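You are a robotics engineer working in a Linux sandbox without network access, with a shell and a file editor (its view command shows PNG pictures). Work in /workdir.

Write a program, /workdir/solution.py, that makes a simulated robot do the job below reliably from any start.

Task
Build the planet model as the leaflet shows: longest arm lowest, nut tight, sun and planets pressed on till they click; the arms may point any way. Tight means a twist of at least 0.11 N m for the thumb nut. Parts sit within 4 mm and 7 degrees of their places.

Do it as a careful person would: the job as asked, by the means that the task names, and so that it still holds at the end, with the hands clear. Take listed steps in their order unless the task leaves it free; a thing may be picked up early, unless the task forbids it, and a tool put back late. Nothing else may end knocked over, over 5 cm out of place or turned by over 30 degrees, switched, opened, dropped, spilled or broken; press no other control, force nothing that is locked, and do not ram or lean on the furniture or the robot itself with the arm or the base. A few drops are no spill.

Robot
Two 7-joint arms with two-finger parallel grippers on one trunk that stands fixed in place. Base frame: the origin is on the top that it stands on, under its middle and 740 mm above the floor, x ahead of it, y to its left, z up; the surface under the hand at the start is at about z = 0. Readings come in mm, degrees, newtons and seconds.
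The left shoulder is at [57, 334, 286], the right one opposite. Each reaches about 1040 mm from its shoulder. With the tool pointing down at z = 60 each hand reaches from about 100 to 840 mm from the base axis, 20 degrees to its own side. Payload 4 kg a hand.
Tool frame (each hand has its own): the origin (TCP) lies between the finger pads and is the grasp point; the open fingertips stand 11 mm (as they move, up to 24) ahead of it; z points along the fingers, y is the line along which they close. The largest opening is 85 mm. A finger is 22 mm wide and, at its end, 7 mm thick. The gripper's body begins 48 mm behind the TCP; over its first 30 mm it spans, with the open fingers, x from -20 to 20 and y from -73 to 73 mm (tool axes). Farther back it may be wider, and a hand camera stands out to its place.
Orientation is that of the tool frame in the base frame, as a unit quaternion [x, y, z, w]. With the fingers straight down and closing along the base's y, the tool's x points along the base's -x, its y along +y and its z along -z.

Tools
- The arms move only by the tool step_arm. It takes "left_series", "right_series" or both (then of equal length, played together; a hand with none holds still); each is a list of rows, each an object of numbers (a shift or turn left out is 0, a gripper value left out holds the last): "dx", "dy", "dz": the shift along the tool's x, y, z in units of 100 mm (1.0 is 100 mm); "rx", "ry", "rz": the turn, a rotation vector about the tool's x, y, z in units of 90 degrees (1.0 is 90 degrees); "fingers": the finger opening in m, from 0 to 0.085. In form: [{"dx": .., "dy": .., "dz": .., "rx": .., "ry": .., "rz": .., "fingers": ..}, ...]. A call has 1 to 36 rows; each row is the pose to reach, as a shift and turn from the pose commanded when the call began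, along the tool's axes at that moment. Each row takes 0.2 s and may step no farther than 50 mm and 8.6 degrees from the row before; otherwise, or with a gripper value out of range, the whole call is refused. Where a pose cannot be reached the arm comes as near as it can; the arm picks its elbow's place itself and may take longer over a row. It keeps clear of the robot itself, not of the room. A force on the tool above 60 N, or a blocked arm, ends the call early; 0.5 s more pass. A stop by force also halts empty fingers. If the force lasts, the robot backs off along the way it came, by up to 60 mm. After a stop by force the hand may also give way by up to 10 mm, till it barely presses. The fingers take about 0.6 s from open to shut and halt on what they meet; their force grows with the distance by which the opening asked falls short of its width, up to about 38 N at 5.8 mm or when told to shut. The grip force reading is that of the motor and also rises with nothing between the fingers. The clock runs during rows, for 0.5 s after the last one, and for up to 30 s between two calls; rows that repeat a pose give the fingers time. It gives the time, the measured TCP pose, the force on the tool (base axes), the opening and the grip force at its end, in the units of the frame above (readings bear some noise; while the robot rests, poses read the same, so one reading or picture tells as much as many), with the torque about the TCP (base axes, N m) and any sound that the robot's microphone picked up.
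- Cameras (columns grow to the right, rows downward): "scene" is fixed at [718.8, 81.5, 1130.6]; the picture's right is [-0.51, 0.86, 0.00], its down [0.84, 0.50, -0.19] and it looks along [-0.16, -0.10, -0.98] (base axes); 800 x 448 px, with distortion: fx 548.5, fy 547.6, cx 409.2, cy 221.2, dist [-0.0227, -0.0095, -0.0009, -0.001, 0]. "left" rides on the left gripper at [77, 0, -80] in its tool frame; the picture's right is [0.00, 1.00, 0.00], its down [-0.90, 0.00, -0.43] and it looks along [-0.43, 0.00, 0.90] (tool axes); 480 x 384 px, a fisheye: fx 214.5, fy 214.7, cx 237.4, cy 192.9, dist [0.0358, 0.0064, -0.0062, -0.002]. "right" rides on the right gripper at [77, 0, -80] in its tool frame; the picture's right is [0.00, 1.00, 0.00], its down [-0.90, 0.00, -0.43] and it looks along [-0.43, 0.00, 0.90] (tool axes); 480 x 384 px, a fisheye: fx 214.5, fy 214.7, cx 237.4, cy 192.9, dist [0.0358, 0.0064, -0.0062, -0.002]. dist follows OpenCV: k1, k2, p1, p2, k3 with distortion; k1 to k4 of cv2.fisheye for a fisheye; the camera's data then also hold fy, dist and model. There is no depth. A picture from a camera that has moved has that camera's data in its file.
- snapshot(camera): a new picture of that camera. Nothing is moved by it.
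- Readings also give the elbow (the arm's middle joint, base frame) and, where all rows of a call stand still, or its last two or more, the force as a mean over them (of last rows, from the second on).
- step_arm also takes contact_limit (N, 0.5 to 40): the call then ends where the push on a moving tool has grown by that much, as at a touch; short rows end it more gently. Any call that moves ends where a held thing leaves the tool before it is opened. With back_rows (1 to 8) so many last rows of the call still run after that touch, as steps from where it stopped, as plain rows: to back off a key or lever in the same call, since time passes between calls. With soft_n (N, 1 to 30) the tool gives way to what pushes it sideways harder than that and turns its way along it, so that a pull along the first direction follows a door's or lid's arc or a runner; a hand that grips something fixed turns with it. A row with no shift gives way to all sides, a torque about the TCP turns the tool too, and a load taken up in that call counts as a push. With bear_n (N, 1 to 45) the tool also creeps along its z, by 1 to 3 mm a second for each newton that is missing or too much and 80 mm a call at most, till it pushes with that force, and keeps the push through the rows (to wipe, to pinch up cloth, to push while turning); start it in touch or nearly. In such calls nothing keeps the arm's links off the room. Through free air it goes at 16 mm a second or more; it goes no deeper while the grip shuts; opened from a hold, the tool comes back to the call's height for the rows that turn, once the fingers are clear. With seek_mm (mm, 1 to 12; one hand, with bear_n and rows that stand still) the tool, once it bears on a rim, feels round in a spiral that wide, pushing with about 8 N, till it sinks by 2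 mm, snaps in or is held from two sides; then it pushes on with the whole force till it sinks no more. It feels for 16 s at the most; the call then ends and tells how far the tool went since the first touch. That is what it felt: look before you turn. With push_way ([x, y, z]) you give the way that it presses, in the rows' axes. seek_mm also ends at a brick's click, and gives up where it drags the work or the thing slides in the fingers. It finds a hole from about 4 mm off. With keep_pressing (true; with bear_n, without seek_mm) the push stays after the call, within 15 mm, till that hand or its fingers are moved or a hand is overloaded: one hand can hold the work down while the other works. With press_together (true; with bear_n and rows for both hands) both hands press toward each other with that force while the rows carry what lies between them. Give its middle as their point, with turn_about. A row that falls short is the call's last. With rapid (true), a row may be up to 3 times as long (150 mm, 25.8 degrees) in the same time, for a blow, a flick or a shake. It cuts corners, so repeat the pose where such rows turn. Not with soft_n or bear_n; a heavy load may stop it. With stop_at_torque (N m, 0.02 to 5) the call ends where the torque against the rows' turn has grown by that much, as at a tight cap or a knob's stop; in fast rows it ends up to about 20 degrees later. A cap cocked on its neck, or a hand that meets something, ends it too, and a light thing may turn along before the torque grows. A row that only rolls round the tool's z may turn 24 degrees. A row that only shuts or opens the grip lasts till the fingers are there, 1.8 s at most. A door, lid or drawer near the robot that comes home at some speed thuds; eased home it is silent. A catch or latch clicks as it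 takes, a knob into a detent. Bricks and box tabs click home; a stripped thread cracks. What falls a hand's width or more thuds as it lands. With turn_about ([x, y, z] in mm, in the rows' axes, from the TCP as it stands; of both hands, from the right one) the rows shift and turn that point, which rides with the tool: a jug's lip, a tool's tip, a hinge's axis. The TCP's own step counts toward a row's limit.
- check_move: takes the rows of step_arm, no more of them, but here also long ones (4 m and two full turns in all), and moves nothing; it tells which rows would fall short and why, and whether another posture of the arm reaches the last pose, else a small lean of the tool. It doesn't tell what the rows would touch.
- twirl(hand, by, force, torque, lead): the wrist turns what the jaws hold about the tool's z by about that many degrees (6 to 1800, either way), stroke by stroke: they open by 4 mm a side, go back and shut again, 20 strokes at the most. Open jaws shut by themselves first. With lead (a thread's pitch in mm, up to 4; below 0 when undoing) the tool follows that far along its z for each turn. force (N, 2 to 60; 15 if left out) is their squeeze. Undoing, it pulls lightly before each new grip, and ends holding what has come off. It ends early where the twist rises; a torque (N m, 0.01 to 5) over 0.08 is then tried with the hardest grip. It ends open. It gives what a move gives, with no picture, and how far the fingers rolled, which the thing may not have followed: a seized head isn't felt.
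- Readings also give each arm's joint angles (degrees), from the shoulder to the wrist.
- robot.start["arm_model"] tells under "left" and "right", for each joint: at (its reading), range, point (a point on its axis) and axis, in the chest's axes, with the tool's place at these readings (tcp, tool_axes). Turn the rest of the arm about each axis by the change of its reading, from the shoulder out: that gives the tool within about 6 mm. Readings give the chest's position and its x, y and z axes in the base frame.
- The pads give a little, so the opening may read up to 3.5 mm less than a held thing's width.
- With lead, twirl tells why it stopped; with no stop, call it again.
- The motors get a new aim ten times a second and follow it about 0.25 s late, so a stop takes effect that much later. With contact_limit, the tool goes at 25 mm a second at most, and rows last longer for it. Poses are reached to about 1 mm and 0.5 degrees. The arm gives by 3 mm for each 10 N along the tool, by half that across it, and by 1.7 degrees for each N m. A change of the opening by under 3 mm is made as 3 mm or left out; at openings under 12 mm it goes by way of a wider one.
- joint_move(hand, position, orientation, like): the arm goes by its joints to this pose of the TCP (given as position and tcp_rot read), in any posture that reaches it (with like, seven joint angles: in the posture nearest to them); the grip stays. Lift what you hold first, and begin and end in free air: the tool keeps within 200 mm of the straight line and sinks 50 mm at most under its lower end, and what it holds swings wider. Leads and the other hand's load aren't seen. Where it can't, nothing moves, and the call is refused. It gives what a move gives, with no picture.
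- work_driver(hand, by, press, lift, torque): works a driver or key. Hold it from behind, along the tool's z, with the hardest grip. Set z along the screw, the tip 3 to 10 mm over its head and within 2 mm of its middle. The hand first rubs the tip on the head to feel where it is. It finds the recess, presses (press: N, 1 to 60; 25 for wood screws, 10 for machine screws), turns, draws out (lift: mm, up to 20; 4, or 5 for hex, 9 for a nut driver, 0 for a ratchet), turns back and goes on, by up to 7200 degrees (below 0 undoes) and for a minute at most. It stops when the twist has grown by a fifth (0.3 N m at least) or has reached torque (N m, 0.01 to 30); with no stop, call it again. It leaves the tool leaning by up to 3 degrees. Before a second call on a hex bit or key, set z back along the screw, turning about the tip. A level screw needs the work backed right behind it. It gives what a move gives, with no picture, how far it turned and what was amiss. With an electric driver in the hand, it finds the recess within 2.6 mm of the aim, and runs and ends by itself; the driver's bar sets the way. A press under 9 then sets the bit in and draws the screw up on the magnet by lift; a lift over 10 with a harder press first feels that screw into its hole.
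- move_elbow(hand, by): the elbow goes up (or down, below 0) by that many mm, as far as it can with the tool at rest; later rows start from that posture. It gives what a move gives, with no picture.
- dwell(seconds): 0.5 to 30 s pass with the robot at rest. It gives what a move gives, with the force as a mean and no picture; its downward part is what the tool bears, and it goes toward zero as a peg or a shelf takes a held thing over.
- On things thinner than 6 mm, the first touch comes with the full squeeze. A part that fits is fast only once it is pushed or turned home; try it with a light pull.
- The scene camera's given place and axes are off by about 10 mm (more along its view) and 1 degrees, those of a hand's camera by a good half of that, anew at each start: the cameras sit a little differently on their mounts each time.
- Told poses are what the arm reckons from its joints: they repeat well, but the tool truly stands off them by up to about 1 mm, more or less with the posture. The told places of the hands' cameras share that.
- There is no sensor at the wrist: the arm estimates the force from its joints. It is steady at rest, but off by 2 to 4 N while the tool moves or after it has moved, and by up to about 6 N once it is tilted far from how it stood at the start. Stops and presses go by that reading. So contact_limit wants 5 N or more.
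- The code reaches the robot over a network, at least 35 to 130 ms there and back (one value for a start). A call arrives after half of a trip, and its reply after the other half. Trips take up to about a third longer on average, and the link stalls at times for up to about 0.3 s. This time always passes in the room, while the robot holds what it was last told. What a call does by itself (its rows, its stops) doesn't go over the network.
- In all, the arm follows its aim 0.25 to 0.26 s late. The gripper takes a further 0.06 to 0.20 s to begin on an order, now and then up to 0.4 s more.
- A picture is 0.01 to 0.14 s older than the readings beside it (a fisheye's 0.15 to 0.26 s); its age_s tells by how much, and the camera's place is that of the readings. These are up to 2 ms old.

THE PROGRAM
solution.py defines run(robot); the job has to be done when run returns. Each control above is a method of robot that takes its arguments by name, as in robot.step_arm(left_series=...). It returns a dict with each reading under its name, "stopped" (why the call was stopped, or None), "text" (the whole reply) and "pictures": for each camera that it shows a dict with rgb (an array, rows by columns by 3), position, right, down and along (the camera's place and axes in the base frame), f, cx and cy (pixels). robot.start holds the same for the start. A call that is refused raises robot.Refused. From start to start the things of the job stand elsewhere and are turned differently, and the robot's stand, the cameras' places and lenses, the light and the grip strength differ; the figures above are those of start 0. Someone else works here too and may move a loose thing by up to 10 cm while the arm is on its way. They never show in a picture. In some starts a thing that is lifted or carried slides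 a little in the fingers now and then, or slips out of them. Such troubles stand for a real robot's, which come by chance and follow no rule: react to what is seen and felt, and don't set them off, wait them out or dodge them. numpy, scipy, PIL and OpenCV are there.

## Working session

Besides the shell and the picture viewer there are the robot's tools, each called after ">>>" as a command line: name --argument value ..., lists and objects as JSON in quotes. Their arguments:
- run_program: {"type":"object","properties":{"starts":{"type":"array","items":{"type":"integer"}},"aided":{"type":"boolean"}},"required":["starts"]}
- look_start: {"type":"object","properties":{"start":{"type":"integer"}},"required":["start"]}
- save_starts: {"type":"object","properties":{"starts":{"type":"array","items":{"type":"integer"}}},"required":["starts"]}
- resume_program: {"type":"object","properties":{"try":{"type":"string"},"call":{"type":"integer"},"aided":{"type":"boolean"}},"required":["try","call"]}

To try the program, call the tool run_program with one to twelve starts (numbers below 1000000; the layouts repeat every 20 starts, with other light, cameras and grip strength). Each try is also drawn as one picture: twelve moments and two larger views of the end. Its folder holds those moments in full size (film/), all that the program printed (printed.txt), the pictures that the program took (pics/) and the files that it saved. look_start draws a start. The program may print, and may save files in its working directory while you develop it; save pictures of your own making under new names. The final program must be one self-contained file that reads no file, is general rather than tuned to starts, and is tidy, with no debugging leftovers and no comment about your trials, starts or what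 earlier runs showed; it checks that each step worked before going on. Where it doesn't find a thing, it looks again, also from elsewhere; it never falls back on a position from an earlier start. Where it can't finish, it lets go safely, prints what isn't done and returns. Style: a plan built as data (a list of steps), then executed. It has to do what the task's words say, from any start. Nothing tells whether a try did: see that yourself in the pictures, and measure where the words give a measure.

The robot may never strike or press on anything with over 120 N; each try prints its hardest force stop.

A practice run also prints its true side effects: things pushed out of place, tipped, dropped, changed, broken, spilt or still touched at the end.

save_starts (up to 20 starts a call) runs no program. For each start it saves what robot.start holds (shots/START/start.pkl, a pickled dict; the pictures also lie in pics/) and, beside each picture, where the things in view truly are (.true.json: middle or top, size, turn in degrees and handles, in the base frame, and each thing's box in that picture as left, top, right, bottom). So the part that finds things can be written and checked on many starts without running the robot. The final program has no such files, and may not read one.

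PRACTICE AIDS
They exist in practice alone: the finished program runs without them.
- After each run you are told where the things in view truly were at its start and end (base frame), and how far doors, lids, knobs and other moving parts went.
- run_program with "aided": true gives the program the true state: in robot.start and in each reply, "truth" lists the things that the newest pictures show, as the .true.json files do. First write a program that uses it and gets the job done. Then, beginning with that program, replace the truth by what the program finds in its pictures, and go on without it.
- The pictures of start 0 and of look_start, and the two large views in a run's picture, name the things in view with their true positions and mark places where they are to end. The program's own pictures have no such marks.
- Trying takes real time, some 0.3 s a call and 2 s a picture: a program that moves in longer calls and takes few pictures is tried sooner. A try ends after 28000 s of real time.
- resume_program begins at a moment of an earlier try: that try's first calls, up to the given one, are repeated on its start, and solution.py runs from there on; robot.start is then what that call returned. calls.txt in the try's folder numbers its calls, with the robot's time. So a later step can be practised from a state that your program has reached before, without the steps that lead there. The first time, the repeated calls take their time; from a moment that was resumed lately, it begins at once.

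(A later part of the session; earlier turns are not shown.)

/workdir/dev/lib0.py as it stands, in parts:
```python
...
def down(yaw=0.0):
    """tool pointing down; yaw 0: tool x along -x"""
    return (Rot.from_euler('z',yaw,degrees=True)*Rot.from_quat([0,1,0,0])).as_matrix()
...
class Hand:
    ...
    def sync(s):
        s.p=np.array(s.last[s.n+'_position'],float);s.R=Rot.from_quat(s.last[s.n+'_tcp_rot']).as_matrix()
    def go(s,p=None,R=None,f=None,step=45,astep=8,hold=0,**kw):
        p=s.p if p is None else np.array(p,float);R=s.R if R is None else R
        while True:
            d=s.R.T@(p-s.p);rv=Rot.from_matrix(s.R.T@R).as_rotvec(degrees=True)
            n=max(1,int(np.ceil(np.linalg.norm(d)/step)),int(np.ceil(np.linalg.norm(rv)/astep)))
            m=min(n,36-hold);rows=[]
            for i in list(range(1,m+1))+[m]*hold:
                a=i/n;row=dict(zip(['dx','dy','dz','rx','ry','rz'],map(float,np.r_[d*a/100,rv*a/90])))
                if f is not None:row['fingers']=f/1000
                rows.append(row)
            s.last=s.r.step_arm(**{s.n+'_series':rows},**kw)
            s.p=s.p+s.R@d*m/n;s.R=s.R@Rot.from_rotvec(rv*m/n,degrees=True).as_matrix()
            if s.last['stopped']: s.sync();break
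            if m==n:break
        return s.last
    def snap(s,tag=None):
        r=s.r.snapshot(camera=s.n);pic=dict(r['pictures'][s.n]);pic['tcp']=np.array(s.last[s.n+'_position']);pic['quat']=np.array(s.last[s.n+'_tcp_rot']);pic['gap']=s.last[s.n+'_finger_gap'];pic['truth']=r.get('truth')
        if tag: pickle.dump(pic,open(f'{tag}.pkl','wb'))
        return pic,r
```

```bash
cd /workdir; ls runs/002_start0 runs/002_start0/*/; head -c 7000 runs/002_start0/printed.txt; cat runs/002_start0/calls.txt | cut -c1-200
```

```text
runs/002_start0:
a.pkl
calls.txt
film
film.png
leaf0.pkl
leaf1.pkl
leaf2.pkl
leaf3.pkl
leaf4.pkl
leaf5.pkl
pics
printed.txt
solution.py

runs/002_start0/film/:
00_0s.png
01_0s.png
02_11s.png
03_11s.png
04_11s.png
05_11s.png
06_18s.png
07_18s.png
08_18s.png
09_18s.png
10_21s.png
11_21s.png

runs/002_start0/pics/:
000_left.json
000_left.png
000_right.json
000_right.png
000_scene.json
000_scene.png
002_left.json
002_left.png
006_right.json
006_right.png
008_right.json
008_right.png
010_right.json
010_right.png
013_right.json
013_right.png
015_right.json
015_right.png
017_right.json
017_right.png
/workdir/runs/002_start0 ['.link', 'solution.py', 'printed.txt', 'pics'] 3.13.15 (main, Aug  5 2026, 12:25:43) [GCC 15.3.0] True
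['Refused', '__class__', '__delattr__', '__dict__', '__dir__', '__doc__', '__eq__', '__firstlineno__', '__format__', '__ge__', '__getattr__', '__getattribute__', '__getstate__', '__gt__', '__hash__', '__init__', '__init_subclass__', '__le__', '__lt__', '__module__', '__ne__', '__new__', '__reduce__', '__reduce_ex__', '__repr__', '__setattr__', '__sizeof__', '__static_attributes__', '__str__', '__subclasshook__', '__weakref__', '_answer', '_n', 'start']
[{'name': 'planet model base', 'centre': [480.0, -20.0, 74.0], 'size': [170.0, 170.0, 132.0], 'yaw': 90.0, 'tilt': 0, 'foot_top_z': [8.0, 140.0]}, {'name': 'planet arm', 'centre': [379.0, -285.0, 52.0], 'size': [236.0, 50.0, 88.0], 'yaw': 90.0, 'tilt': 0, 'foot_top_z': [8.0, 96.0]}, {'name': 'planet arm', 'centre': [437.0, -251.0, 47.0], 'size': [212.0, 50.0, 79.0], 'yaw': -90.0, 'tilt': 0, 'foot_top_z': [8.0, 87.0]}, {'name': 'planet arm', 'centre': [458.0, -476.0, 43.0], 'size': [181.0, 50.0, 70.0], 'yaw': -88.0, 'tilt': 0, 'foot_top_z': [8.0, 78.0]}, {'name': 'planet arm', 'centre': [553.0, -219.0, 38.0], 'size': [147.0, 50.0, 61.0], 'yaw': -90.0, 'tilt': 0, 'foot_top_z': [8.0, 69.0]}, {'name': 'planet arm', 'centre': [611.0, -341.0, 34.0], 'size': [123.0, 50.0, 52.0], 'yaw': 90.0, 'tilt': 0, 'foot_top_z': [8.0, 60.0]}, {'name': 'planet arm', 'centre': [367.0, 196.0, 29.0], 'size': [104.0, 50.0, 42.0], 'yaw': 126.0, 'tilt': 0, 'foot_top_z': [8.0, 50.0]}, {'name': 'planet arm', 'centre': [355.0, 361.0, 25.0], 'size': [85.0, 50.0, 33.0], 'yaw': -177.0, 'tilt': 0, 'foot_top_z': [8.0, 41.0]}, {'name': 'planet arm', 'centre': [660.0, -85.0, 18.0], 'size': [67.0, 50.0, 24.0], 'yaw': 75.0, 'tilt': 16, 'foot_top_z': [-3.0, 38.0]}, {'name': 'brass collar', 'centre': [521.0, 395.0, 10.0], 'size': [22.0, 22.0, 12.0], 'yaw': -6.0,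 'tilt': 90, 'foot_top_z': [-4.0, 25.0]}, {'name': 'model neptune ball', 'centre': [408.0, 306.0, 18.0], 'size': [21.0, 21.0, 20.0], 'yaw': 17.0, 'tilt': 0, 'foot_top_z': [8.0, 28.0]}, {'name': 'model uranus ball', 'centre': [580.0, 107.0, 18.0], 'size': [21.0, 21.0, 20.0], 'yaw': -58.0, 'tilt': 0, 'foot_top_z': [8.0, 28.0]}, {'name': 'model saturn ball', 'centre': [466.0, 228.0, 20.0], 'size': [40.0, 40.0, 24.0], 'yaw': 94.0, 'tilt': 0, 'foot_top_z': [8.0, 32.0]}, {'name': 'model jupiter ball', 'centre': [640.0, 140.0, 23.0], 'size': [31.0, 31.0, 30.0], 'yaw': -119.0, 'tilt': 0, 'foot_top_z': [8.0, 38.0]}, {'name': 'model mars ball', 'centre': [309.0, -83.0, 7.0], 'size': [16.0, 16.0, 15.0], 'yaw': 132.0, 'tilt': 0, 'foot_top_z': [0.0, 15.0]}, {'name': 'model earth ball', 'centre': [367.0, -100.0, 17.0], 'size': [19.0, 19.0, 18.0], 'yaw': 157.0, 'tilt': 0, 'foot_top_z': [8.0, 26.0]}]
1.1771492958068848
t: 1.5
left_position: [399.6, 450.2, 300.1]
left_tcp_rot: [0.0, 1.0, -0.002, 0.001]
left_ft_force: [-0.5, -1.4, 0.7]
left_moment: [0.13, -0.15, -0.03]
left_finger_gap: 85.2
left_finger_force: 0.0
left_joint angles: [-76.2, 31.0, -87.0, 97.5, 31.2, 81.9, 164.8]
left_elbow: [98.9, 538.2, 649.9]
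right_position: [425.1, -174.9, 319.8]
right_tcp_rot: [0.0, 1.0, 0.0, 0.0]
right_ft_force: [0.2, 0.1, 0.3]
right_moment: [-0.01, 0.05, 0.02]
right_finger_gap: 85.2
right_finger_force: 0.0
right_joint angles: [-10.5, 17.3, -44.7, 89.0, 12.3, 78.8, 144.6]
right_elbow: [177.1, -358.9, 688.9]
left joints allow a turn about the tool's z of: [40.0, -360.0]
chest position: [0.2, -0.1, 285.6]
chest axes: [[1.0, 0.0001, 0.0], [-0.0001, 1.0, 0.0], [0.0, 0.0, 1.0]]
dict_keys(['stopped', 'text', 't', 'left_position', 'left_tcp_rot', 'left_ft_force', 'left_moment', 'left_finger_gap', 'left_finger_force', 'left_joint angles', 'left_elbow', 'right_position', 'right_tcp_rot', 'right_ft_force', 'right_moment', 'right_finger_gap', 'right_finger_force', 'right_joint angles', 'right_elbow', "left joints allow a turn about the tool's z of", 'chest position', 'chest axes', 'truth', 'pictures']) dict_keys([])
0.5564947128295898
taken dict_keys(['stopped', 'text', 'taken', 'truth', 'pictures'])
t: 11.0
left_position: [399.6, 450.2, 300.0]
left_tcp_rot: [0.0, 1.0, 0.0, 0.001]
left_ft_force: [-0.4, -1.5, 1.1]
left_moment: [0.14, -0.13, -0.01]
left_finger_gap: 85.2
left_finger_force: 0.0
left_joint angles: [-76.1, 31.0, -86.9, 97.5, 31.2, 81.9, 164.8]
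left_elbow: [100.0, 538.0, 650.1]
right_position: [400.1, -100.3, 299.6]
right_tcp_rot: [1.0, -0.001, -0.001, -0.002]
right_ft_force: [0.3, -1.3, -0.9]
right_moment: [0.39, 0.09, -0.04]
right_finger_gap: 85.2
right_finger_force: 0.1
right_joint angles: [47.1, 14.8, 17.5, 91.1, -4.8, 74.8, -29.0]
right_elbow: [138.1, -254.0, 692.0]
chest position: [0.2, -0.1, 285.6]
chest axes: [[1.0, 0.0, 0.0], [0.0, 1.0, 0.0], [0.0, 0.0, 1.0]]
t: 12.4
left_position: [399.6, 450.2, 300.1]
left_tcp_rot: [0.0, 1.0, 0.0, 0.001]
left_ft_force: [-0.4, -1.4, 1.2]
left_moment: [0.13, -0.14, 0.0]
left_finger_gap: 85.2
left_finger_force: 0.1
left_joint angles: [-76.1, 30.9, -86.9, 97.5, 31.2, 81.9, 164.8]
left_elbow: [99.9, 537.0, 649.9]
right_position: [329.9, -119.8, 230.3]
right_tcp_rot: [0.974, 0.001, -0.228, 0.003]
right_ft_force: [0.0, 1.3, -1.1]
right_moment: [-0.02, 0.03, 0.2]
right_finger_gap: 85.2
right_finger_force: 0.0
right_joint angles: [39.0, 26.6, 17.2, 93.9, -16.8, 86.1, -16.9]
right_elbow: [210.8, -215.1, 661.0]
right joints allow a turn about the tool's z of: [200.0, -280.0]
chest position: [0.2, -0.1, 285.6]
chest axes: [[1.0, 0.0, 0.0], [0.0, 1.0, 0.0], [0.0, 0.0, 1.0]]
t: 14.4
left_position: [399.6, 450.2, 300.0]
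left_tcp_rot: [0.0, 1.0, -0.001, 0.001]
left_ft_force: [-0.3, -1.4, 1.2]
left_moment: [0.12, -0.13, -0.02]
left_finger_gap: 85.2
left_finger_force: 0.0
left_joint angles: [-76.1, 31.0, -86.9, 97.5, 31.2, 81.9, 164.8]
left_elbow: [100.1, 538.0, 650.0]
right_position: [330.6, -10.6, 229.8]
right_tcp_rot: [0.974, 0.001, -0.228, 0.003]
right_ft_force: [-1.4, 0.1, -2.8]
right_moment: [0.16, -0.03, 0.26]
right_finger_gap: 85.2
right_finger_force: 0.0
right_joint angles: [46.3, 33.7, 13.7, 81.1, -21.3, 89.3, -28.5]
right_elbow: [225.9, -163.9, 635.1]
right joints allow a turn about the tool's z of: [180.0, -280.0]
chest position: [0.2, -0.1, 285.6]
chest axes: [[1.0, 0.0, 0.0], [0.0, 1.0, 0.0], [0.0, 0.0, 1.0]]
t: 15.6
left_position: [399.6, 450.2, 300.1]
left_tcp_rot: [0.0, 1.0, 0.0, 0.001]
left_ft_force: [-0.4, -1.4, 1.1]
left_moment: [0.13, -0.13, 0.0]
left_finger_gap: 85.2
left_finger_force: 0.0
left_joint angles: [-76.1, 30.9, -86.9, 97.5, 31.2, 81.9, 164.8]
left_elbow: [99.9, 536.9, 650.0]
right_position: [329.5, 99.9, 229.9]
right_tcp_rot: [0.974, 0.001, -0.228, 0.006]
right_ft_force: [-1.3, 0.0, -2.5]
right_moment: [-0.05, -0.2, 0.11]
right_finger_gap: 85.2
right_finger_force: 0.0
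right_joint angles: [52.8, 43.9, 13.1, 61.8, -25.8, 96.0, -39.4]
right_elbow: [241.1, -100.1, 588.1]
right joints allow a turn about the tool's z of: [150.0, -270.0]
chest position: [0.1 1.5 s step_arm
2 1.6 s snapshot
3 11.0 s joint_move
4 12.4 s step_arm
5 12.4 s snapshot
6 14.4 s step_arm
7 14.4 s snapshot
8 15.6 s step_arm
9 15.7 s snapshot
10 17.6 s step_arm
11 17.6 s snapshot
12 19.6 s step_arm
13 19.6 s snapshot
14 20.8 s step_arm
15 20.9 s snapshot
```

```bash
cd /workdir; cat > dev/mont.py <<'EOF'
import cv2,numpy as np,sys
def mont(ims,out,cols=3,scale=1.0,labels=None):
    ims=[cv2.imread(i) if isinstance(i,str) else i for i in ims]
    ims=[cv2.resize(i,None,fx=scale,fy=scale,interpolation=cv2.INTER_CUBIC) for i in ims]
    h=max(i.shape[0] for i in ims);w=max(i.shape[1] for i in ims)
    rows=(len(ims)+cols-1)//cols
    M=np.zeros((rows*h,cols*w,3),np.uint8)
    for k,i in enumerate(ims):
        if i.ndim==2:i=np.dstack([i]*3)
        M[k//cols*h:k//cols*h+i.shape[0],k%cols*w:k%cols*w+i.shape[1]]=i
        if labels: cv2.putText(M,str(labels[k]),(k%cols*w+3,k//cols*h+14),0,0.45,(255,255,0),1,cv2.LINE_AA)
    cv2.imwrite(out,M)
if __name__=='__main__':
    import os
    mont(sys.argv[4:],sys.argv[1],int(sys.argv[2]),float(sys.argv[3]),[os.path.basename(a) for a in sys.argv[4:]])
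EOF
python3 dev/mont.py /tmp/a.png 3 1.35 runs/002_start0/pics/0{06,08,10,17,15,13}_right.png
```

```text
(no output)
```

View /tmp/a.png

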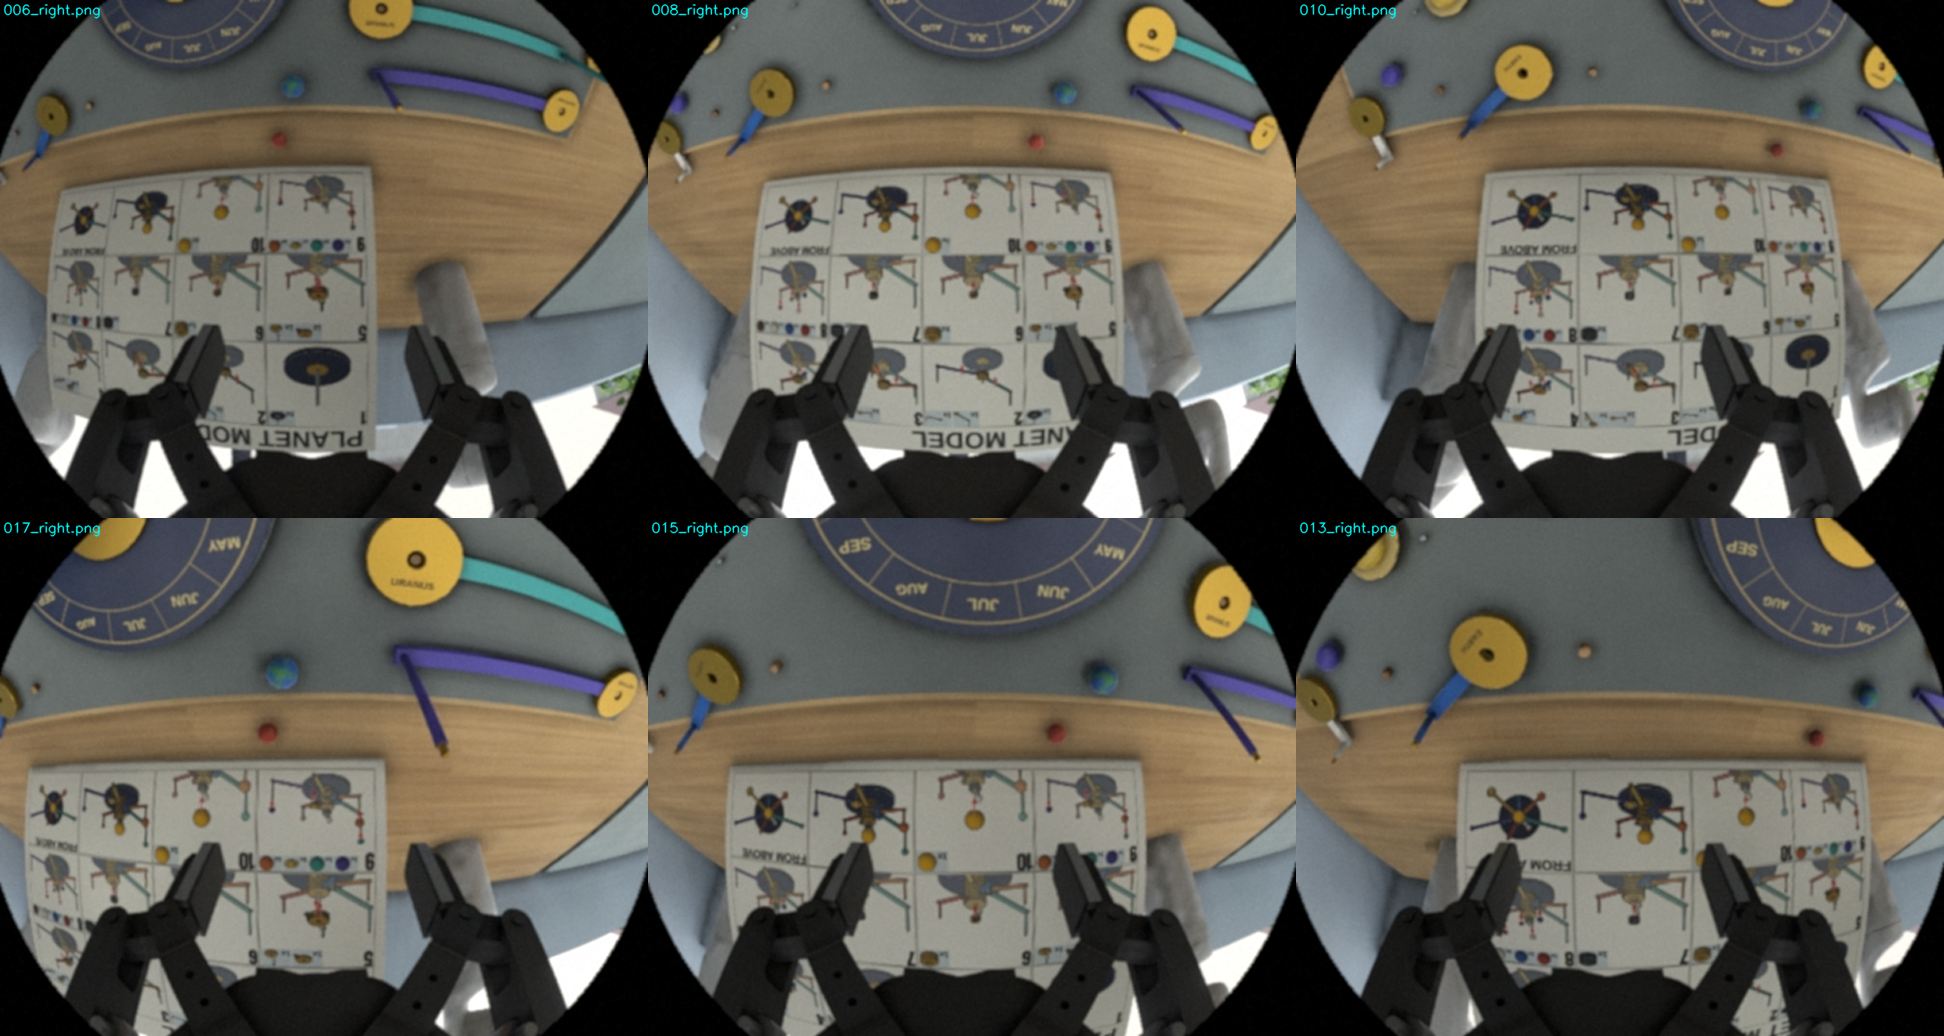

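```bash
cd /workdir; cat >> dev/lib0.py <<'EOF'
CAMP=np.array([77,0,-80.]);CAMR=np.c_[[0,1,0],[-0.9026,0,-0.4305],[-0.4305,0,0.9026]]
def campose(c,target,dn):
    """tool pose with camera at c looking at target, picture-down about dn"""
    a=np.array(target,float)-c;a/=np.linalg.norm(a);d=np.array(dn,float);d-=a*(d@a);d/=np.linalg.norm(d)
    R=np.c_[np.cross(d,a),d,a]@CAMR.T
    return np.array(c)-R@CAMP,R
def jm(H,p,R,**kw):
    H.last=H.r.joint_move(hand=H.n,position=list(map(float,p)),orientation=Rot.from_matrix(R).as_quat().tolist(),**kw);H.sync()
EOF
cat > dev/e1.py <<'EOF'
def run(robot):
    R=Hand(robot,'right');L=Hand(robot,'left')
    L.go([400,480,320])
    def view(H,tag,c,t,dn,lift=260):
        p,Q=campose(np.array(c,float),t,dn)
        H.go([H.p[0],H.p[1],max(lift,H.p[2])])
        try:
            jm(H,[p[0],p[1],max(lift,p[2])],Q)
        except robot.Refused as e: print(tag,'refused',e);return
        r=H.go(p,Q,hold=1);print(tag,p.round(),r[H.n+'_position'],r['stopped']);H.snap(tag)
    # side views, gripper above the camera
    view(R,'post1',[480,-100,130],[480,-20,150],[0,0,1])
    view(R,'post2',[480,-150,75],[480,-20,100],[0,0,1])
    view(R,'mars1',[690,-365,45],[611,-365,60],[0,0,1])
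    view(R,'mars2',[690,-300,45],[611,-300,60],[0,0,1])
    view(R,'merc1',[735,-85,40],[660,-85,55],[0,0,1])
    view(R,'sat1',[540,-420,45],[458,-420,60],[0,0,1])
    view(R,'sat2',[520,-565,70],[458,-565,85],[0,0,1])
    view(R,'leafa',[330,-70,190],[200,-70,110],[0,0,1])
    view(R,'leafb',[330,60,190],[200,60,110],[0,0,1])
    R.go([400,-100,300]);jm(R,[400,-350,300],down(0))
    view(L,'nut1',[690,365,40],[625,365,50],[0,0,1])
    view(L,'col1',[521,465,40],[521,395,50],[0,0,1])
    view(L,'sun1',[720,50,45],[640,50,55],[0,0,1])
    view(L,'jup1',[710,140,40],[640,140,50],[0,0,1])
    view(L,'ven1',[355,440,40],[355,361,50],[0,0,1])
    view(L,'sat3',[466,290,60],[466,228,60],[0,0,1])
EOF
cat dev/lib0.py dev/e1.py > solution.py
```

```text
(no output)
```

>>> run_program --starts '[0]' --aided true

```text
start 0: the program ran to its end; ended at 65 s after 47 calls; force stops 0; side effects: none; picture: runs/003_start0/film.png
truly, at the start (base frame, mm): planet model base middle [480.0, -20.0, 74.0], turned 90.0 degrees; planet arm middle [379.0, -285.0, 52.0], turned 90.0 degrees; planet arm middle [437.0, -251.0, 47.0], turned -90.0 degrees; planet arm middle [458.0, -476.0, 43.0], turned -88.0 degrees; planet arm middle [553.0, -219.0, 38.0], turned -90.0 degrees; planet arm middle [611.0, -341.0, 34.0], turned 90.0 degrees; planet arm middle [367.0, 196.0, 29.0], turned 126.0 degrees; planet arm middle [355.0, 361.0, 25.0], turned -177.0 degrees; planet arm middle [660.0, -85.0, 18.0], turned 75.0 degrees; brass collar middle [521.0, 395.0, 10.0], turned -6.0 degrees; model neptune ball middle [408.0, 306.0, 18.0], turned 17.0 degrees; model uranus ball middle [580.0, 107.0, 18.0], turned -58.0 degrees; model saturn ball middle [466.0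, 228.0, 20.0], turned 94.0 degrees; model jupiter ball middle [640.0, 140.0, 23.0], turned -119.0 degrees; model mars ball middle [309.0, -83.0, 7.0], turned 132.0 degrees; model earth ball middle [367.0, -100.0, 17.0], turned 157.0 degrees
truly, at the end (base frame, mm): planet model base middle [480.0, -20.0, 74.0], turned 90.0 degrees; planet arm middle [379.0, -285.0, 52.0], turned 90.0 degrees; planet arm middle [437.0, -251.0, 47.0], turned -90.0 degrees; planet arm middle [458.0, -476.0, 43.0], turned -88.0 degrees; planet arm middle [553.0, -219.0, 38.0], turned -90.0 degrees; planet arm middle [611.0, -341.0, 34.0], turned 90.0 degrees; planet arm middle [367.0, 196.0, 29.0], turned 126.0 degrees; planet arm middle [355.0, 361.0, 25.0], turned -177.0 degrees; planet arm middle [660.0, -85.0, 18.0], turned 75.0 degrees; brass collar middle [521.0, 395.0, 10.0], turned -6.0 degrees; model neptune ball middle [408.0, 306.0, 18.0], turned 17.0 degrees; model uranus ball middle [580.0, 107.0, 18.0], turned -58.0 degrees; model saturn ball middle [466.0, 228.0, 20.0], turned 94.0 degrees; model jupiter ball middle [640.0, 140.0, 23.0], turned -119.0 degrees; model mars ball middle [309.0, -83.0, 7.0], turned 132.0 degrees; model earth ball middle [367.0, -100.0, 17.0], turned 157.0 degrees
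post1 [480.  -6. 190.] [479.9, -5.9, 188.5] None
post2 [480. -53. 129.] [480.1, -53.7, 129.2] None
mars1 refused it found no way there; nothing moved
mars2 refused it found no way there; nothing moved
merc1 refused it found no way there; nothing moved
sat1 refused it found no way there; nothing moved
sat2 refused it found no way there; nothing moved
leafa [222. -70. 165.] [221.5, -70.2, 164.7] None
leafb [222.  60. 165.] [222.9, 59.8, 165.0] None
nut1 refused it found no way there; nothing moved
col1 [521. 366.  90.] [402.7, 432.4, 285.5] stopped in row 3 (left hand): the arm was blocked (upper arm on something outside); the commanded pose is now the measured one
sun1 refused it found no way there; nothing moved
jup1 refused it found no way there; nothing moved
ven1 [355. 340.  88.] [327.4, 330.3, 252.6] stopped in row 2 (left hand): the arm was blocked (forearm on something outside); the commanded pose is now the measured one
sat3 [466. 185.  95.] [465.6, 184.4, 95.5] None
```

```bash
cd /workdir; ls runs/003_start0/pics/*.png; python3 dev/mont.py /tmp/a.png 3 1.35 $(ls runs/003_start0/pics/*.png | tail -n +4)
```

```text
runs/003_start0/pics/000_left.png
runs/003_start0/pics/000_right.png
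runs/003_start0/pics/000_scene.png
runs/003_start0/pics/006_right.png
runs/003_start0/pics/010_right.png
runs/003_start0/pics/026_right.png
runs/003_start0/pics/031_right.png
runs/003_start0/pics/041_left.png
runs/003_start0/pics/050_left.png
runs/003_start0/pics/055_left.png
```

View /tmp/a.png

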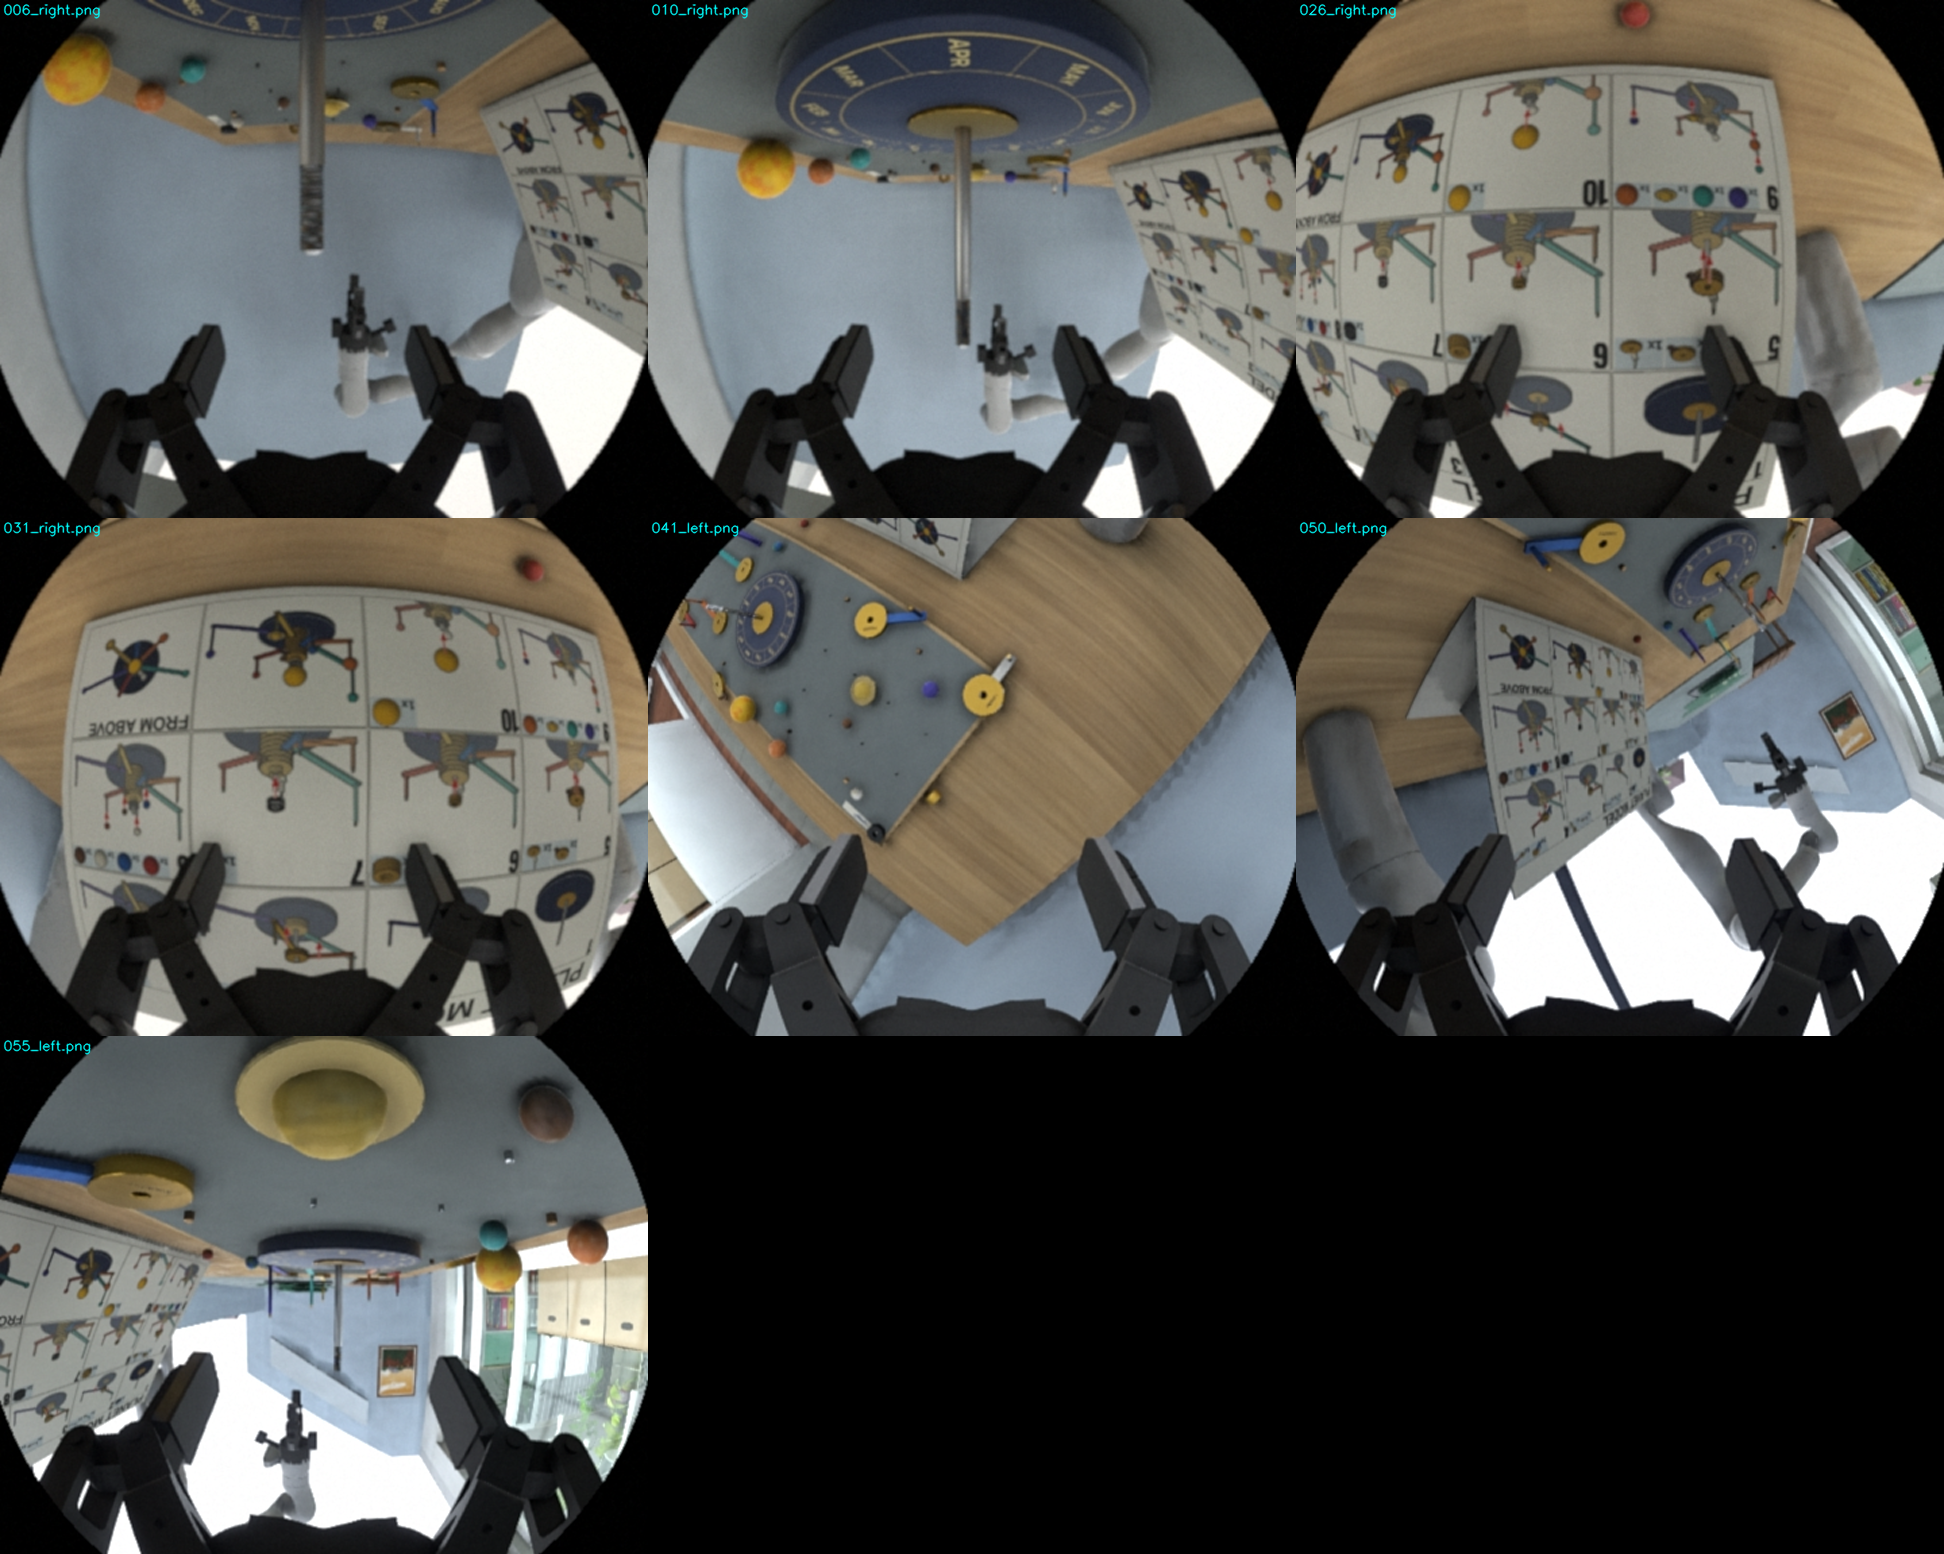

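View /workdir/runs/003_start0/film.png

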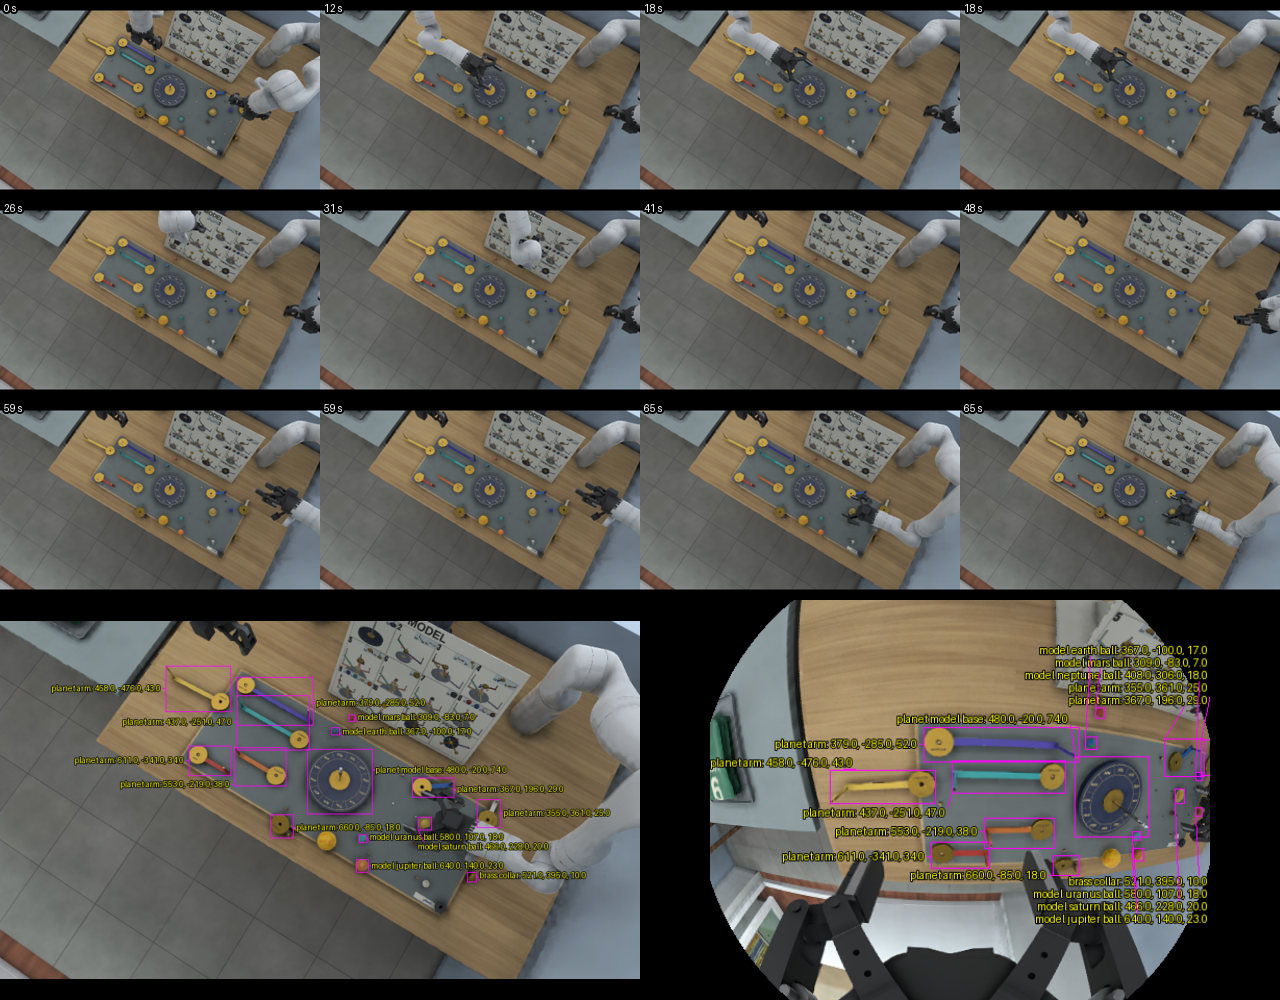

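```bash
cd /workdir; cat > dev/e1.py <<'EOF'
def tilted(yaw,tilt):
    return down(yaw)@Rot.from_euler('y',tilt,degrees=True).as_matrix()
def run(robot):
    R=Hand(robot,'right');L=Hand(robot,'left')
    B=np.array([480,-20,30.])
    def calib(H):
        k=0
        for yaw,tilt,z,off in [(0,0,200,0),(45,0,260,-30),(90,0,190,30),(135,15,220,0),(180,0,190,0),(180,25,200,-40),(180,-15,220,0),(225,0,280,0),(270,0,190,0),(200,0,200,60)]:
            Q=tilted(yaw,tilt)
            p=np.array([B[0],B[1],z])+down(yaw)[:,0]*off
            r=H.go(p,Q,hold=2);print(r[H.n+'_position'],r[H.n+'_joint angles'],r[H.n+'_elbow'],r['stopped']);H.snap(f'cal_{H.n}{k}');k+=1
    def top(H,tag,x,y,z=70,yaw=180):
        H.go([H.p[0],H.p[1],200]);H.go([x,y,200],down(yaw));r=H.go([x,y,z],hold=2);print(tag,r[H.n+'_position'],r[H.n+'_joint angles'],r[H.n+'_elbow'],r['stopped']);H.snap(tag)
    calib(R)
    top(R,'t_merc',640,-85,60);top(R,'t_mars',590,-360,90);top(R,'t_jup',530,-180,80);top(R,'t_sat',440,-430,80)
    R.go([R.p[0],R.p[1],250]);R.go([400,-350,300])
    calib(L)
    top(L,'t_sun',620,50,80);top(L,'t_nut',600,350,55);top(L,'t_col',500,390,50);top(L,'t_satb',470,230,60);top(L,'t_ven',340,350,70)
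    L.go([L.p[0],L.p[1],250])
    for g in [85,60,40,20,10,0]:
        r=L.go(f=g,hold=4);print(g,r['left_finger_gap'],r['left_finger_force']);L.snap(f'gap{g}')
    print(robot.check_move(left_series=[{'dx':5.0}])['text'])
    r=robot.check_move(left_series=[{'dx':1.0},{'dx':1.0,'rz':3}]);print(r['text'],r.keys())
    r=robot.check_move(left_series=[{'dx':1.0}]);print(r)
EOF
cat dev/lib0.py dev/e1.py > solution.py
```

```text
(no output)
```

>>> run_program --starts '[0]'

```text
start 0: the program ran to its end; ended at 99 s after 94 calls; force stops 0; side effects: none; picture: runs/004_start0/film.png
truly, at the start (base frame, mm): planet model base middle [480.0, -20.0, 74.0], turned 90.0 degrees; planet arm middle [379.0, -285.0, 52.0], turned 90.0 degrees; planet arm middle [437.0, -251.0, 47.0], turned -90.0 degrees; planet arm middle [458.0, -476.0, 43.0], turned -88.0 degrees; planet arm middle [553.0, -219.0, 38.0], turned -90.0 degrees; planet arm middle [611.0, -341.0, 34.0], turned 90.0 degrees; planet arm middle [367.0, 196.0, 29.0], turned 126.0 degrees; planet arm middle [355.0, 361.0, 25.0], turned -177.0 degrees; planet arm middle [660.0, -85.0, 18.0], turned 75.0 degrees; brass collar middle [521.0, 395.0, 10.0], turned -6.0 degrees; model neptune ball middle [408.0, 306.0, 18.0], turned 17.0 degrees; model uranus ball middle [580.0, 107.0, 18.0], turned -58.0 degrees; model saturn ball middle [466.0, 228.0, 20.0], turned 94.0 degrees; model jupiter ball middle [640.0, 140.0, 23.0], turned -119.0 degrees; model mars ball middle [309.0, -83.0, 7.0], turned 132.0 degrees; model earth ball middle [367.0, -100.0, 17.0], turned 157.0 degrees
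truly, at the end (base frame, mm): planet model base middle [480.0, -20.0, 74.0], turned 90.0 degrees; planet arm middle [379.0, -285.0, 52.0], turned 90.0 degrees; planet arm middle [437.0, -251.0, 47.0], turned -90.0 degrees; planet arm middle [458.0, -476.0, 43.0], turned -88.0 degrees; planet arm middle [553.0, -219.0, 38.0], turned -90.0 degrees; planet arm middle [611.0, -341.0, 34.0], turned 90.0 degrees; planet arm middle [367.0, 196.0, 29.0], turned 126.0 degrees; planet arm middle [355.0, 361.0, 25.0], turned -177.0 degrees; planet arm middle [660.0, -85.0, 18.0], turned 75.0 degrees; brass collar middle [521.0, 395.0, 10.0], turned -6.0 degrees; model neptune ball middle [408.0, 306.0, 18.0], turned 17.0 degrees; model uranus ball middle [580.0, 107.0, 18.0], turned -58.0 degrees; model saturn ball middle [466.0, 228.0, 20.0], turned 94.0 degrees; model jupiter ball middle [640.0, 140.0, 23.0], turned -119.0 degrees; model mars ball middle [309.0, -83.0, 7.0], turned 132.0 degrees; model earth ball middle [367.0, -100.0, 17.0], turned 157.0 degrees
328.2, 65.7, 137.4] [-7.0, 73.7, -95.0, 126.1, 99.4, 56.1, 45.7] [458.1, -390.9, 410.1] None
t_mars [401.6, 257.7, 327.1] [17.2, 62.5, -98.5, 74.5, 74.5, 67.4, 75.6] [417.0, -233.1, 485.9] None
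t_jup [443.9, 116.7, 211.5] [-4.9, 73.0, -100.0, 98.8, 81.0, 61.1, 75.2] [458.1, -376.8, 415.0] None
t_sat [554.4, 294.5, 375.8] [36.4, 64.0, -95.0, 15.2, 69.2, 83.3, 117.7] [369.1, -116.9, 476.0] None
[471.6, 99.6, 237.9] [-3.7, 36.6, -56.6, 85.4, 31.1, 74.8, 124.1] [305.8, 354.1, 627.0] None
[493.2, 120.9, 298.4] [-11.5, 54.5, -95.1, 75.6, 56.2, 102.2, 65.4] [389.7, 409.8, 534.7] None
[489.8, 112.8, 286.6] [-10.8, 54.1, -92.8, 77.1, 55.3, 99.7, 57.3] [389.0, 405.2, 538.0] None
[508.2, 136.1, 316.4] [-26.3, 50.7, -94.6, 80.2, 45.4, 85.9, 23.3] [342.9, 483.0, 557.0] None
[507.4, 136.4, 286.5] [-12.2, 43.8, -74.1, 75.7, 41.8, 89.7, -19.0] [337.9, 401.0, 593.9] None
[476.5, 160.7, 296.9] [-46.0, 33.8, -94.0, 107.1, 44.2, 54.6, -23.5] [210.0, 503.0, 638.9] None
[500.1, 142.4, 311.5] [-6.1, 39.3, -61.8, 68.6, 33.0, 95.2, -11.7] [320.1, 366.8, 615.1] None
[491.7, 149.1, 370.8] [-17.5, 22.9, -58.6, 78.0, 19.7, 79.5, -46.6] [208.9, 386.0, 675.0] None
[503.8, 139.6, 281.8] [-9.1, 24.3, -44.8, 88.9, 17.8, 64.0, -90.8] [225.8, 364.0, 671.0] None
[554.3, 124.2, 299.6] [-10.7, 35.3, -57.5, 75.7, 30.3, 74.2, -32.9] [293.0, 382.0, 632.1] None
t_sun [570.9, 111.7, 181.6] [21.3, 33.0, -0.2, 86.0, -3.5, 51.6, -7.8] [276.1, 252.0, 639.1] None
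t_nut [617.6, 406.2, 131.7] [-10.5, 39.1, 2.7, 84.8, -12.2, 50.3, 31.4] [319.9, 383.9, 612.1] None
t_col [529.3, 463.1, 107.5] [-20.5, 34.0, 1.4, 100.9, -14.4, 40.9, 43.8] [279.0, 416.9, 633.9] None
t_satb [465.8, 314.4, 125.0] [-4.6, 23.1, -2.2, 117.5, -10.5, 32.2, 22.9] [224.1, 349.0, 672.9] None
t_ven [362.8, 456.8, 105.5] [-26.6, 20.2, 6.4, 129.3, -24.0, 29.6, 65.1] [188.1, 400.0, 681.0] None
85 85.2 0.1
60 60.3 0.0
40 40.5 0.1
20 20.4 0.0
10 10.5 0.1
0 0.0 28.2
left hand would fall short: row 1 (row 1: joint 4 at its end (1 is at the shoulder); short by 92.0 mm and 0.0 degrees; no clear posture reaches the last pose from here; it does with the tool turned by [16.0, -25.0, 5.0] degrees about the base axes)
left hand would fall short: row 2 (row 2: joint 6, 7 at its end (1 is at the shoulder); short by 1.0 mm and 55.0 degrees; another posture of the arm reaches the last pose) dict_keys(['stopped', 'text', 'left hand would fall short', 'pictures'])
{'stopped': None, 'text': 'every row is in reach', 'every row is in reach': '', 'pictures': {}}
```

```bash
cd /workdir; head -c 1800 runs/004_start0/printed.txt; head -30 runs/004_start0/calls.txt
```

```text
[480.5, -19.6, 199.2] [15.0, 39.6, -38.7, 78.8, 25.1, 70.2, 124.4] [317.9, -268.0, 613.1] None
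[501.1, 1.0, 259.7] [14.1, 43.4, -49.6, 64.6, 31.8, 84.7, 167.2] [339.1, -268.1, 595.0] None
[482.4, -43.6, 199.0] [3.4, 81.0, -116.8, 81.6, 84.5, 117.5, 175.3] [475.0, -319.9, 357.0] None
[480.8, -43.2, 199.0] [3.6, 80.8, -116.5, 81.7, 84.3, 117.4, 175.0] [475.0, -318.9, 359.0] None
[480.8, -43.3, 199.0] [3.6, 80.8, -116.5, 81.7, 84.3, 117.4, 175.5] [475.0, -318.9, 359.0] None
[478.2, -37.7, 199.8] [5.5, 78.9, -113.2, 79.4, 83.0, 117.6, 175.4] [471.1, -305.1, 373.2] None
[471.2, -82.0, 203.8] [-9.3, 106.0, -149.9, 110.2, 93.9, 114.6, 175.4] [457.1, -412.0, 172.9] None
[471.2, -81.9, 203.7] [-9.2, 106.0, -149.9, 110.2, 93.9, 114.6, 175.4] [457.1, -412.0, 172.9] None
[471.2, -81.9, 203.7] [-9.2, 106.0, -149.9, 110.2, 93.9, 114.6, 175.4] [457.1, -412.0, 172.9] None
[413.2, -98.1, 198.2] [-24.8, 96.6, -132.0, 120.9, 82.3, 93.0, 97.4] [432.9, -520.0, 242.1] None
t_merc [328.2, 65.7, 137.4] [-7.0, 73.7, -95.0, 126.1, 99.4, 56.1, 45.7] [458.1, -390.9, 410.1] None
t_mars [401.6, 257.7, 327.1] [17.2, 62.5, -98.5, 74.5, 74.5, 67.4, 75.6] [417.0, -233.1, 485.9] None
t_jup [443.9, 116.7, 211.5] [-4.9, 73.0, -100.0, 98.8, 81.0, 61.1, 75.2] [458.1, -376.8, 415.0] None
t_sat [554.4, 294.5, 375.8] [36.4, 64.0, -95.0, 15.2, 69.2, 83.3, 117.7] [369.1, -116.9, 476.0] None
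[471.6, 99.6, 237.9] [-3.7, 36.6, -56.6, 85.4, 31.1, 74.8, 124.1] [305.8, 354.1, 627.0] None
[493.2, 120.9, 298.4] [-11.5, 54.5, -95.1, 75.6, 56.2, 102.2, 65.4] [389.7, 409.8, 534.7] None
[489.8, 112.8, 286.6] [-10.8, 54.1, -92.8, 77.1, 55.3, 99.7, 57.3] [389.0, 405.2, 538.0] None
[508.2, 136.1, 316.4] [-26.3, 50.7, -94.6, 80.2, 45.4, 85.9, 23.3] [342.9, 483.0, 557.0] None
[507.4, 136.4, 286.5] [-12.2, 43.8, -74.1, 75.7, 41.8,1 2.0 s step_arm
2 2.0 s snapshot
3 4.2 s step_arm
4 4.3 s snapshot
5 6.3 s step_arm
6 6.4 s snapshot
7 7.1 s step_arm
8 7.2 s snapshot
9 8.0 s step_arm
10 8.0 s snapshot
11 8.8 s step_arm
12 8.9 s snapshot
13 11.5 s step_arm
14 11.6 s snapshot
15 12.3 s step_arm
16 12.4 s snapshot
17 13.2 s step_arm
18 13.2 s snapshot
19 16.0 s step_arm
20 16.1 s snapshot
21 16.8 s step_arm
22 18.2 s step_arm
23 20.0 s step_arm
24 20.1 s snapshot
25 21.6 s step_arm
26 23.5 s step_arm
27 25.1 s step_arm
28 25.2 s snapshot
29 26.3 s step_arm
30 27.9 s step_arm
```

```bash
cd /workdir; python3 - <<'EOF'
s=open('dev/lib0.py').read()
s=s.replace("            if s.last['stopped']: s.sync();break\n","""            if s.last['stopped'] or np.linalg.norm(s.p-s.last[s.n+'_position'])>25 or 'short' in s.last['text']:
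                print('!!',[l for l in s.last['text'].split('\\n') if not l.startswith(('left_','right_','chest','t:'))]);s.sync();break
""")
open('dev/lib0.py','w').write(s)
s=open('dev/e1.py').read()
s=s.replace("Q=tilted(yaw,tilt)","yaw=-yaw;Q=tilted(yaw,tilt)").replace("yaw=180):","yaw=-179):")
s=s[:s.index("    print(robot.check_move(left_series=[{'dx':5.0}])")]
s=s.replace("calib(L)","L.go([440,100,260]);calib(L)")
s+="    L.go([900,400,200]);print(L.last['text']);print(L.go([600,400,200])['text'])\n"
open('dev/e1.py','w').write(s)
EOF
cat dev/lib0.py dev/e1.py > solution.py
```

```text
(no output)
```

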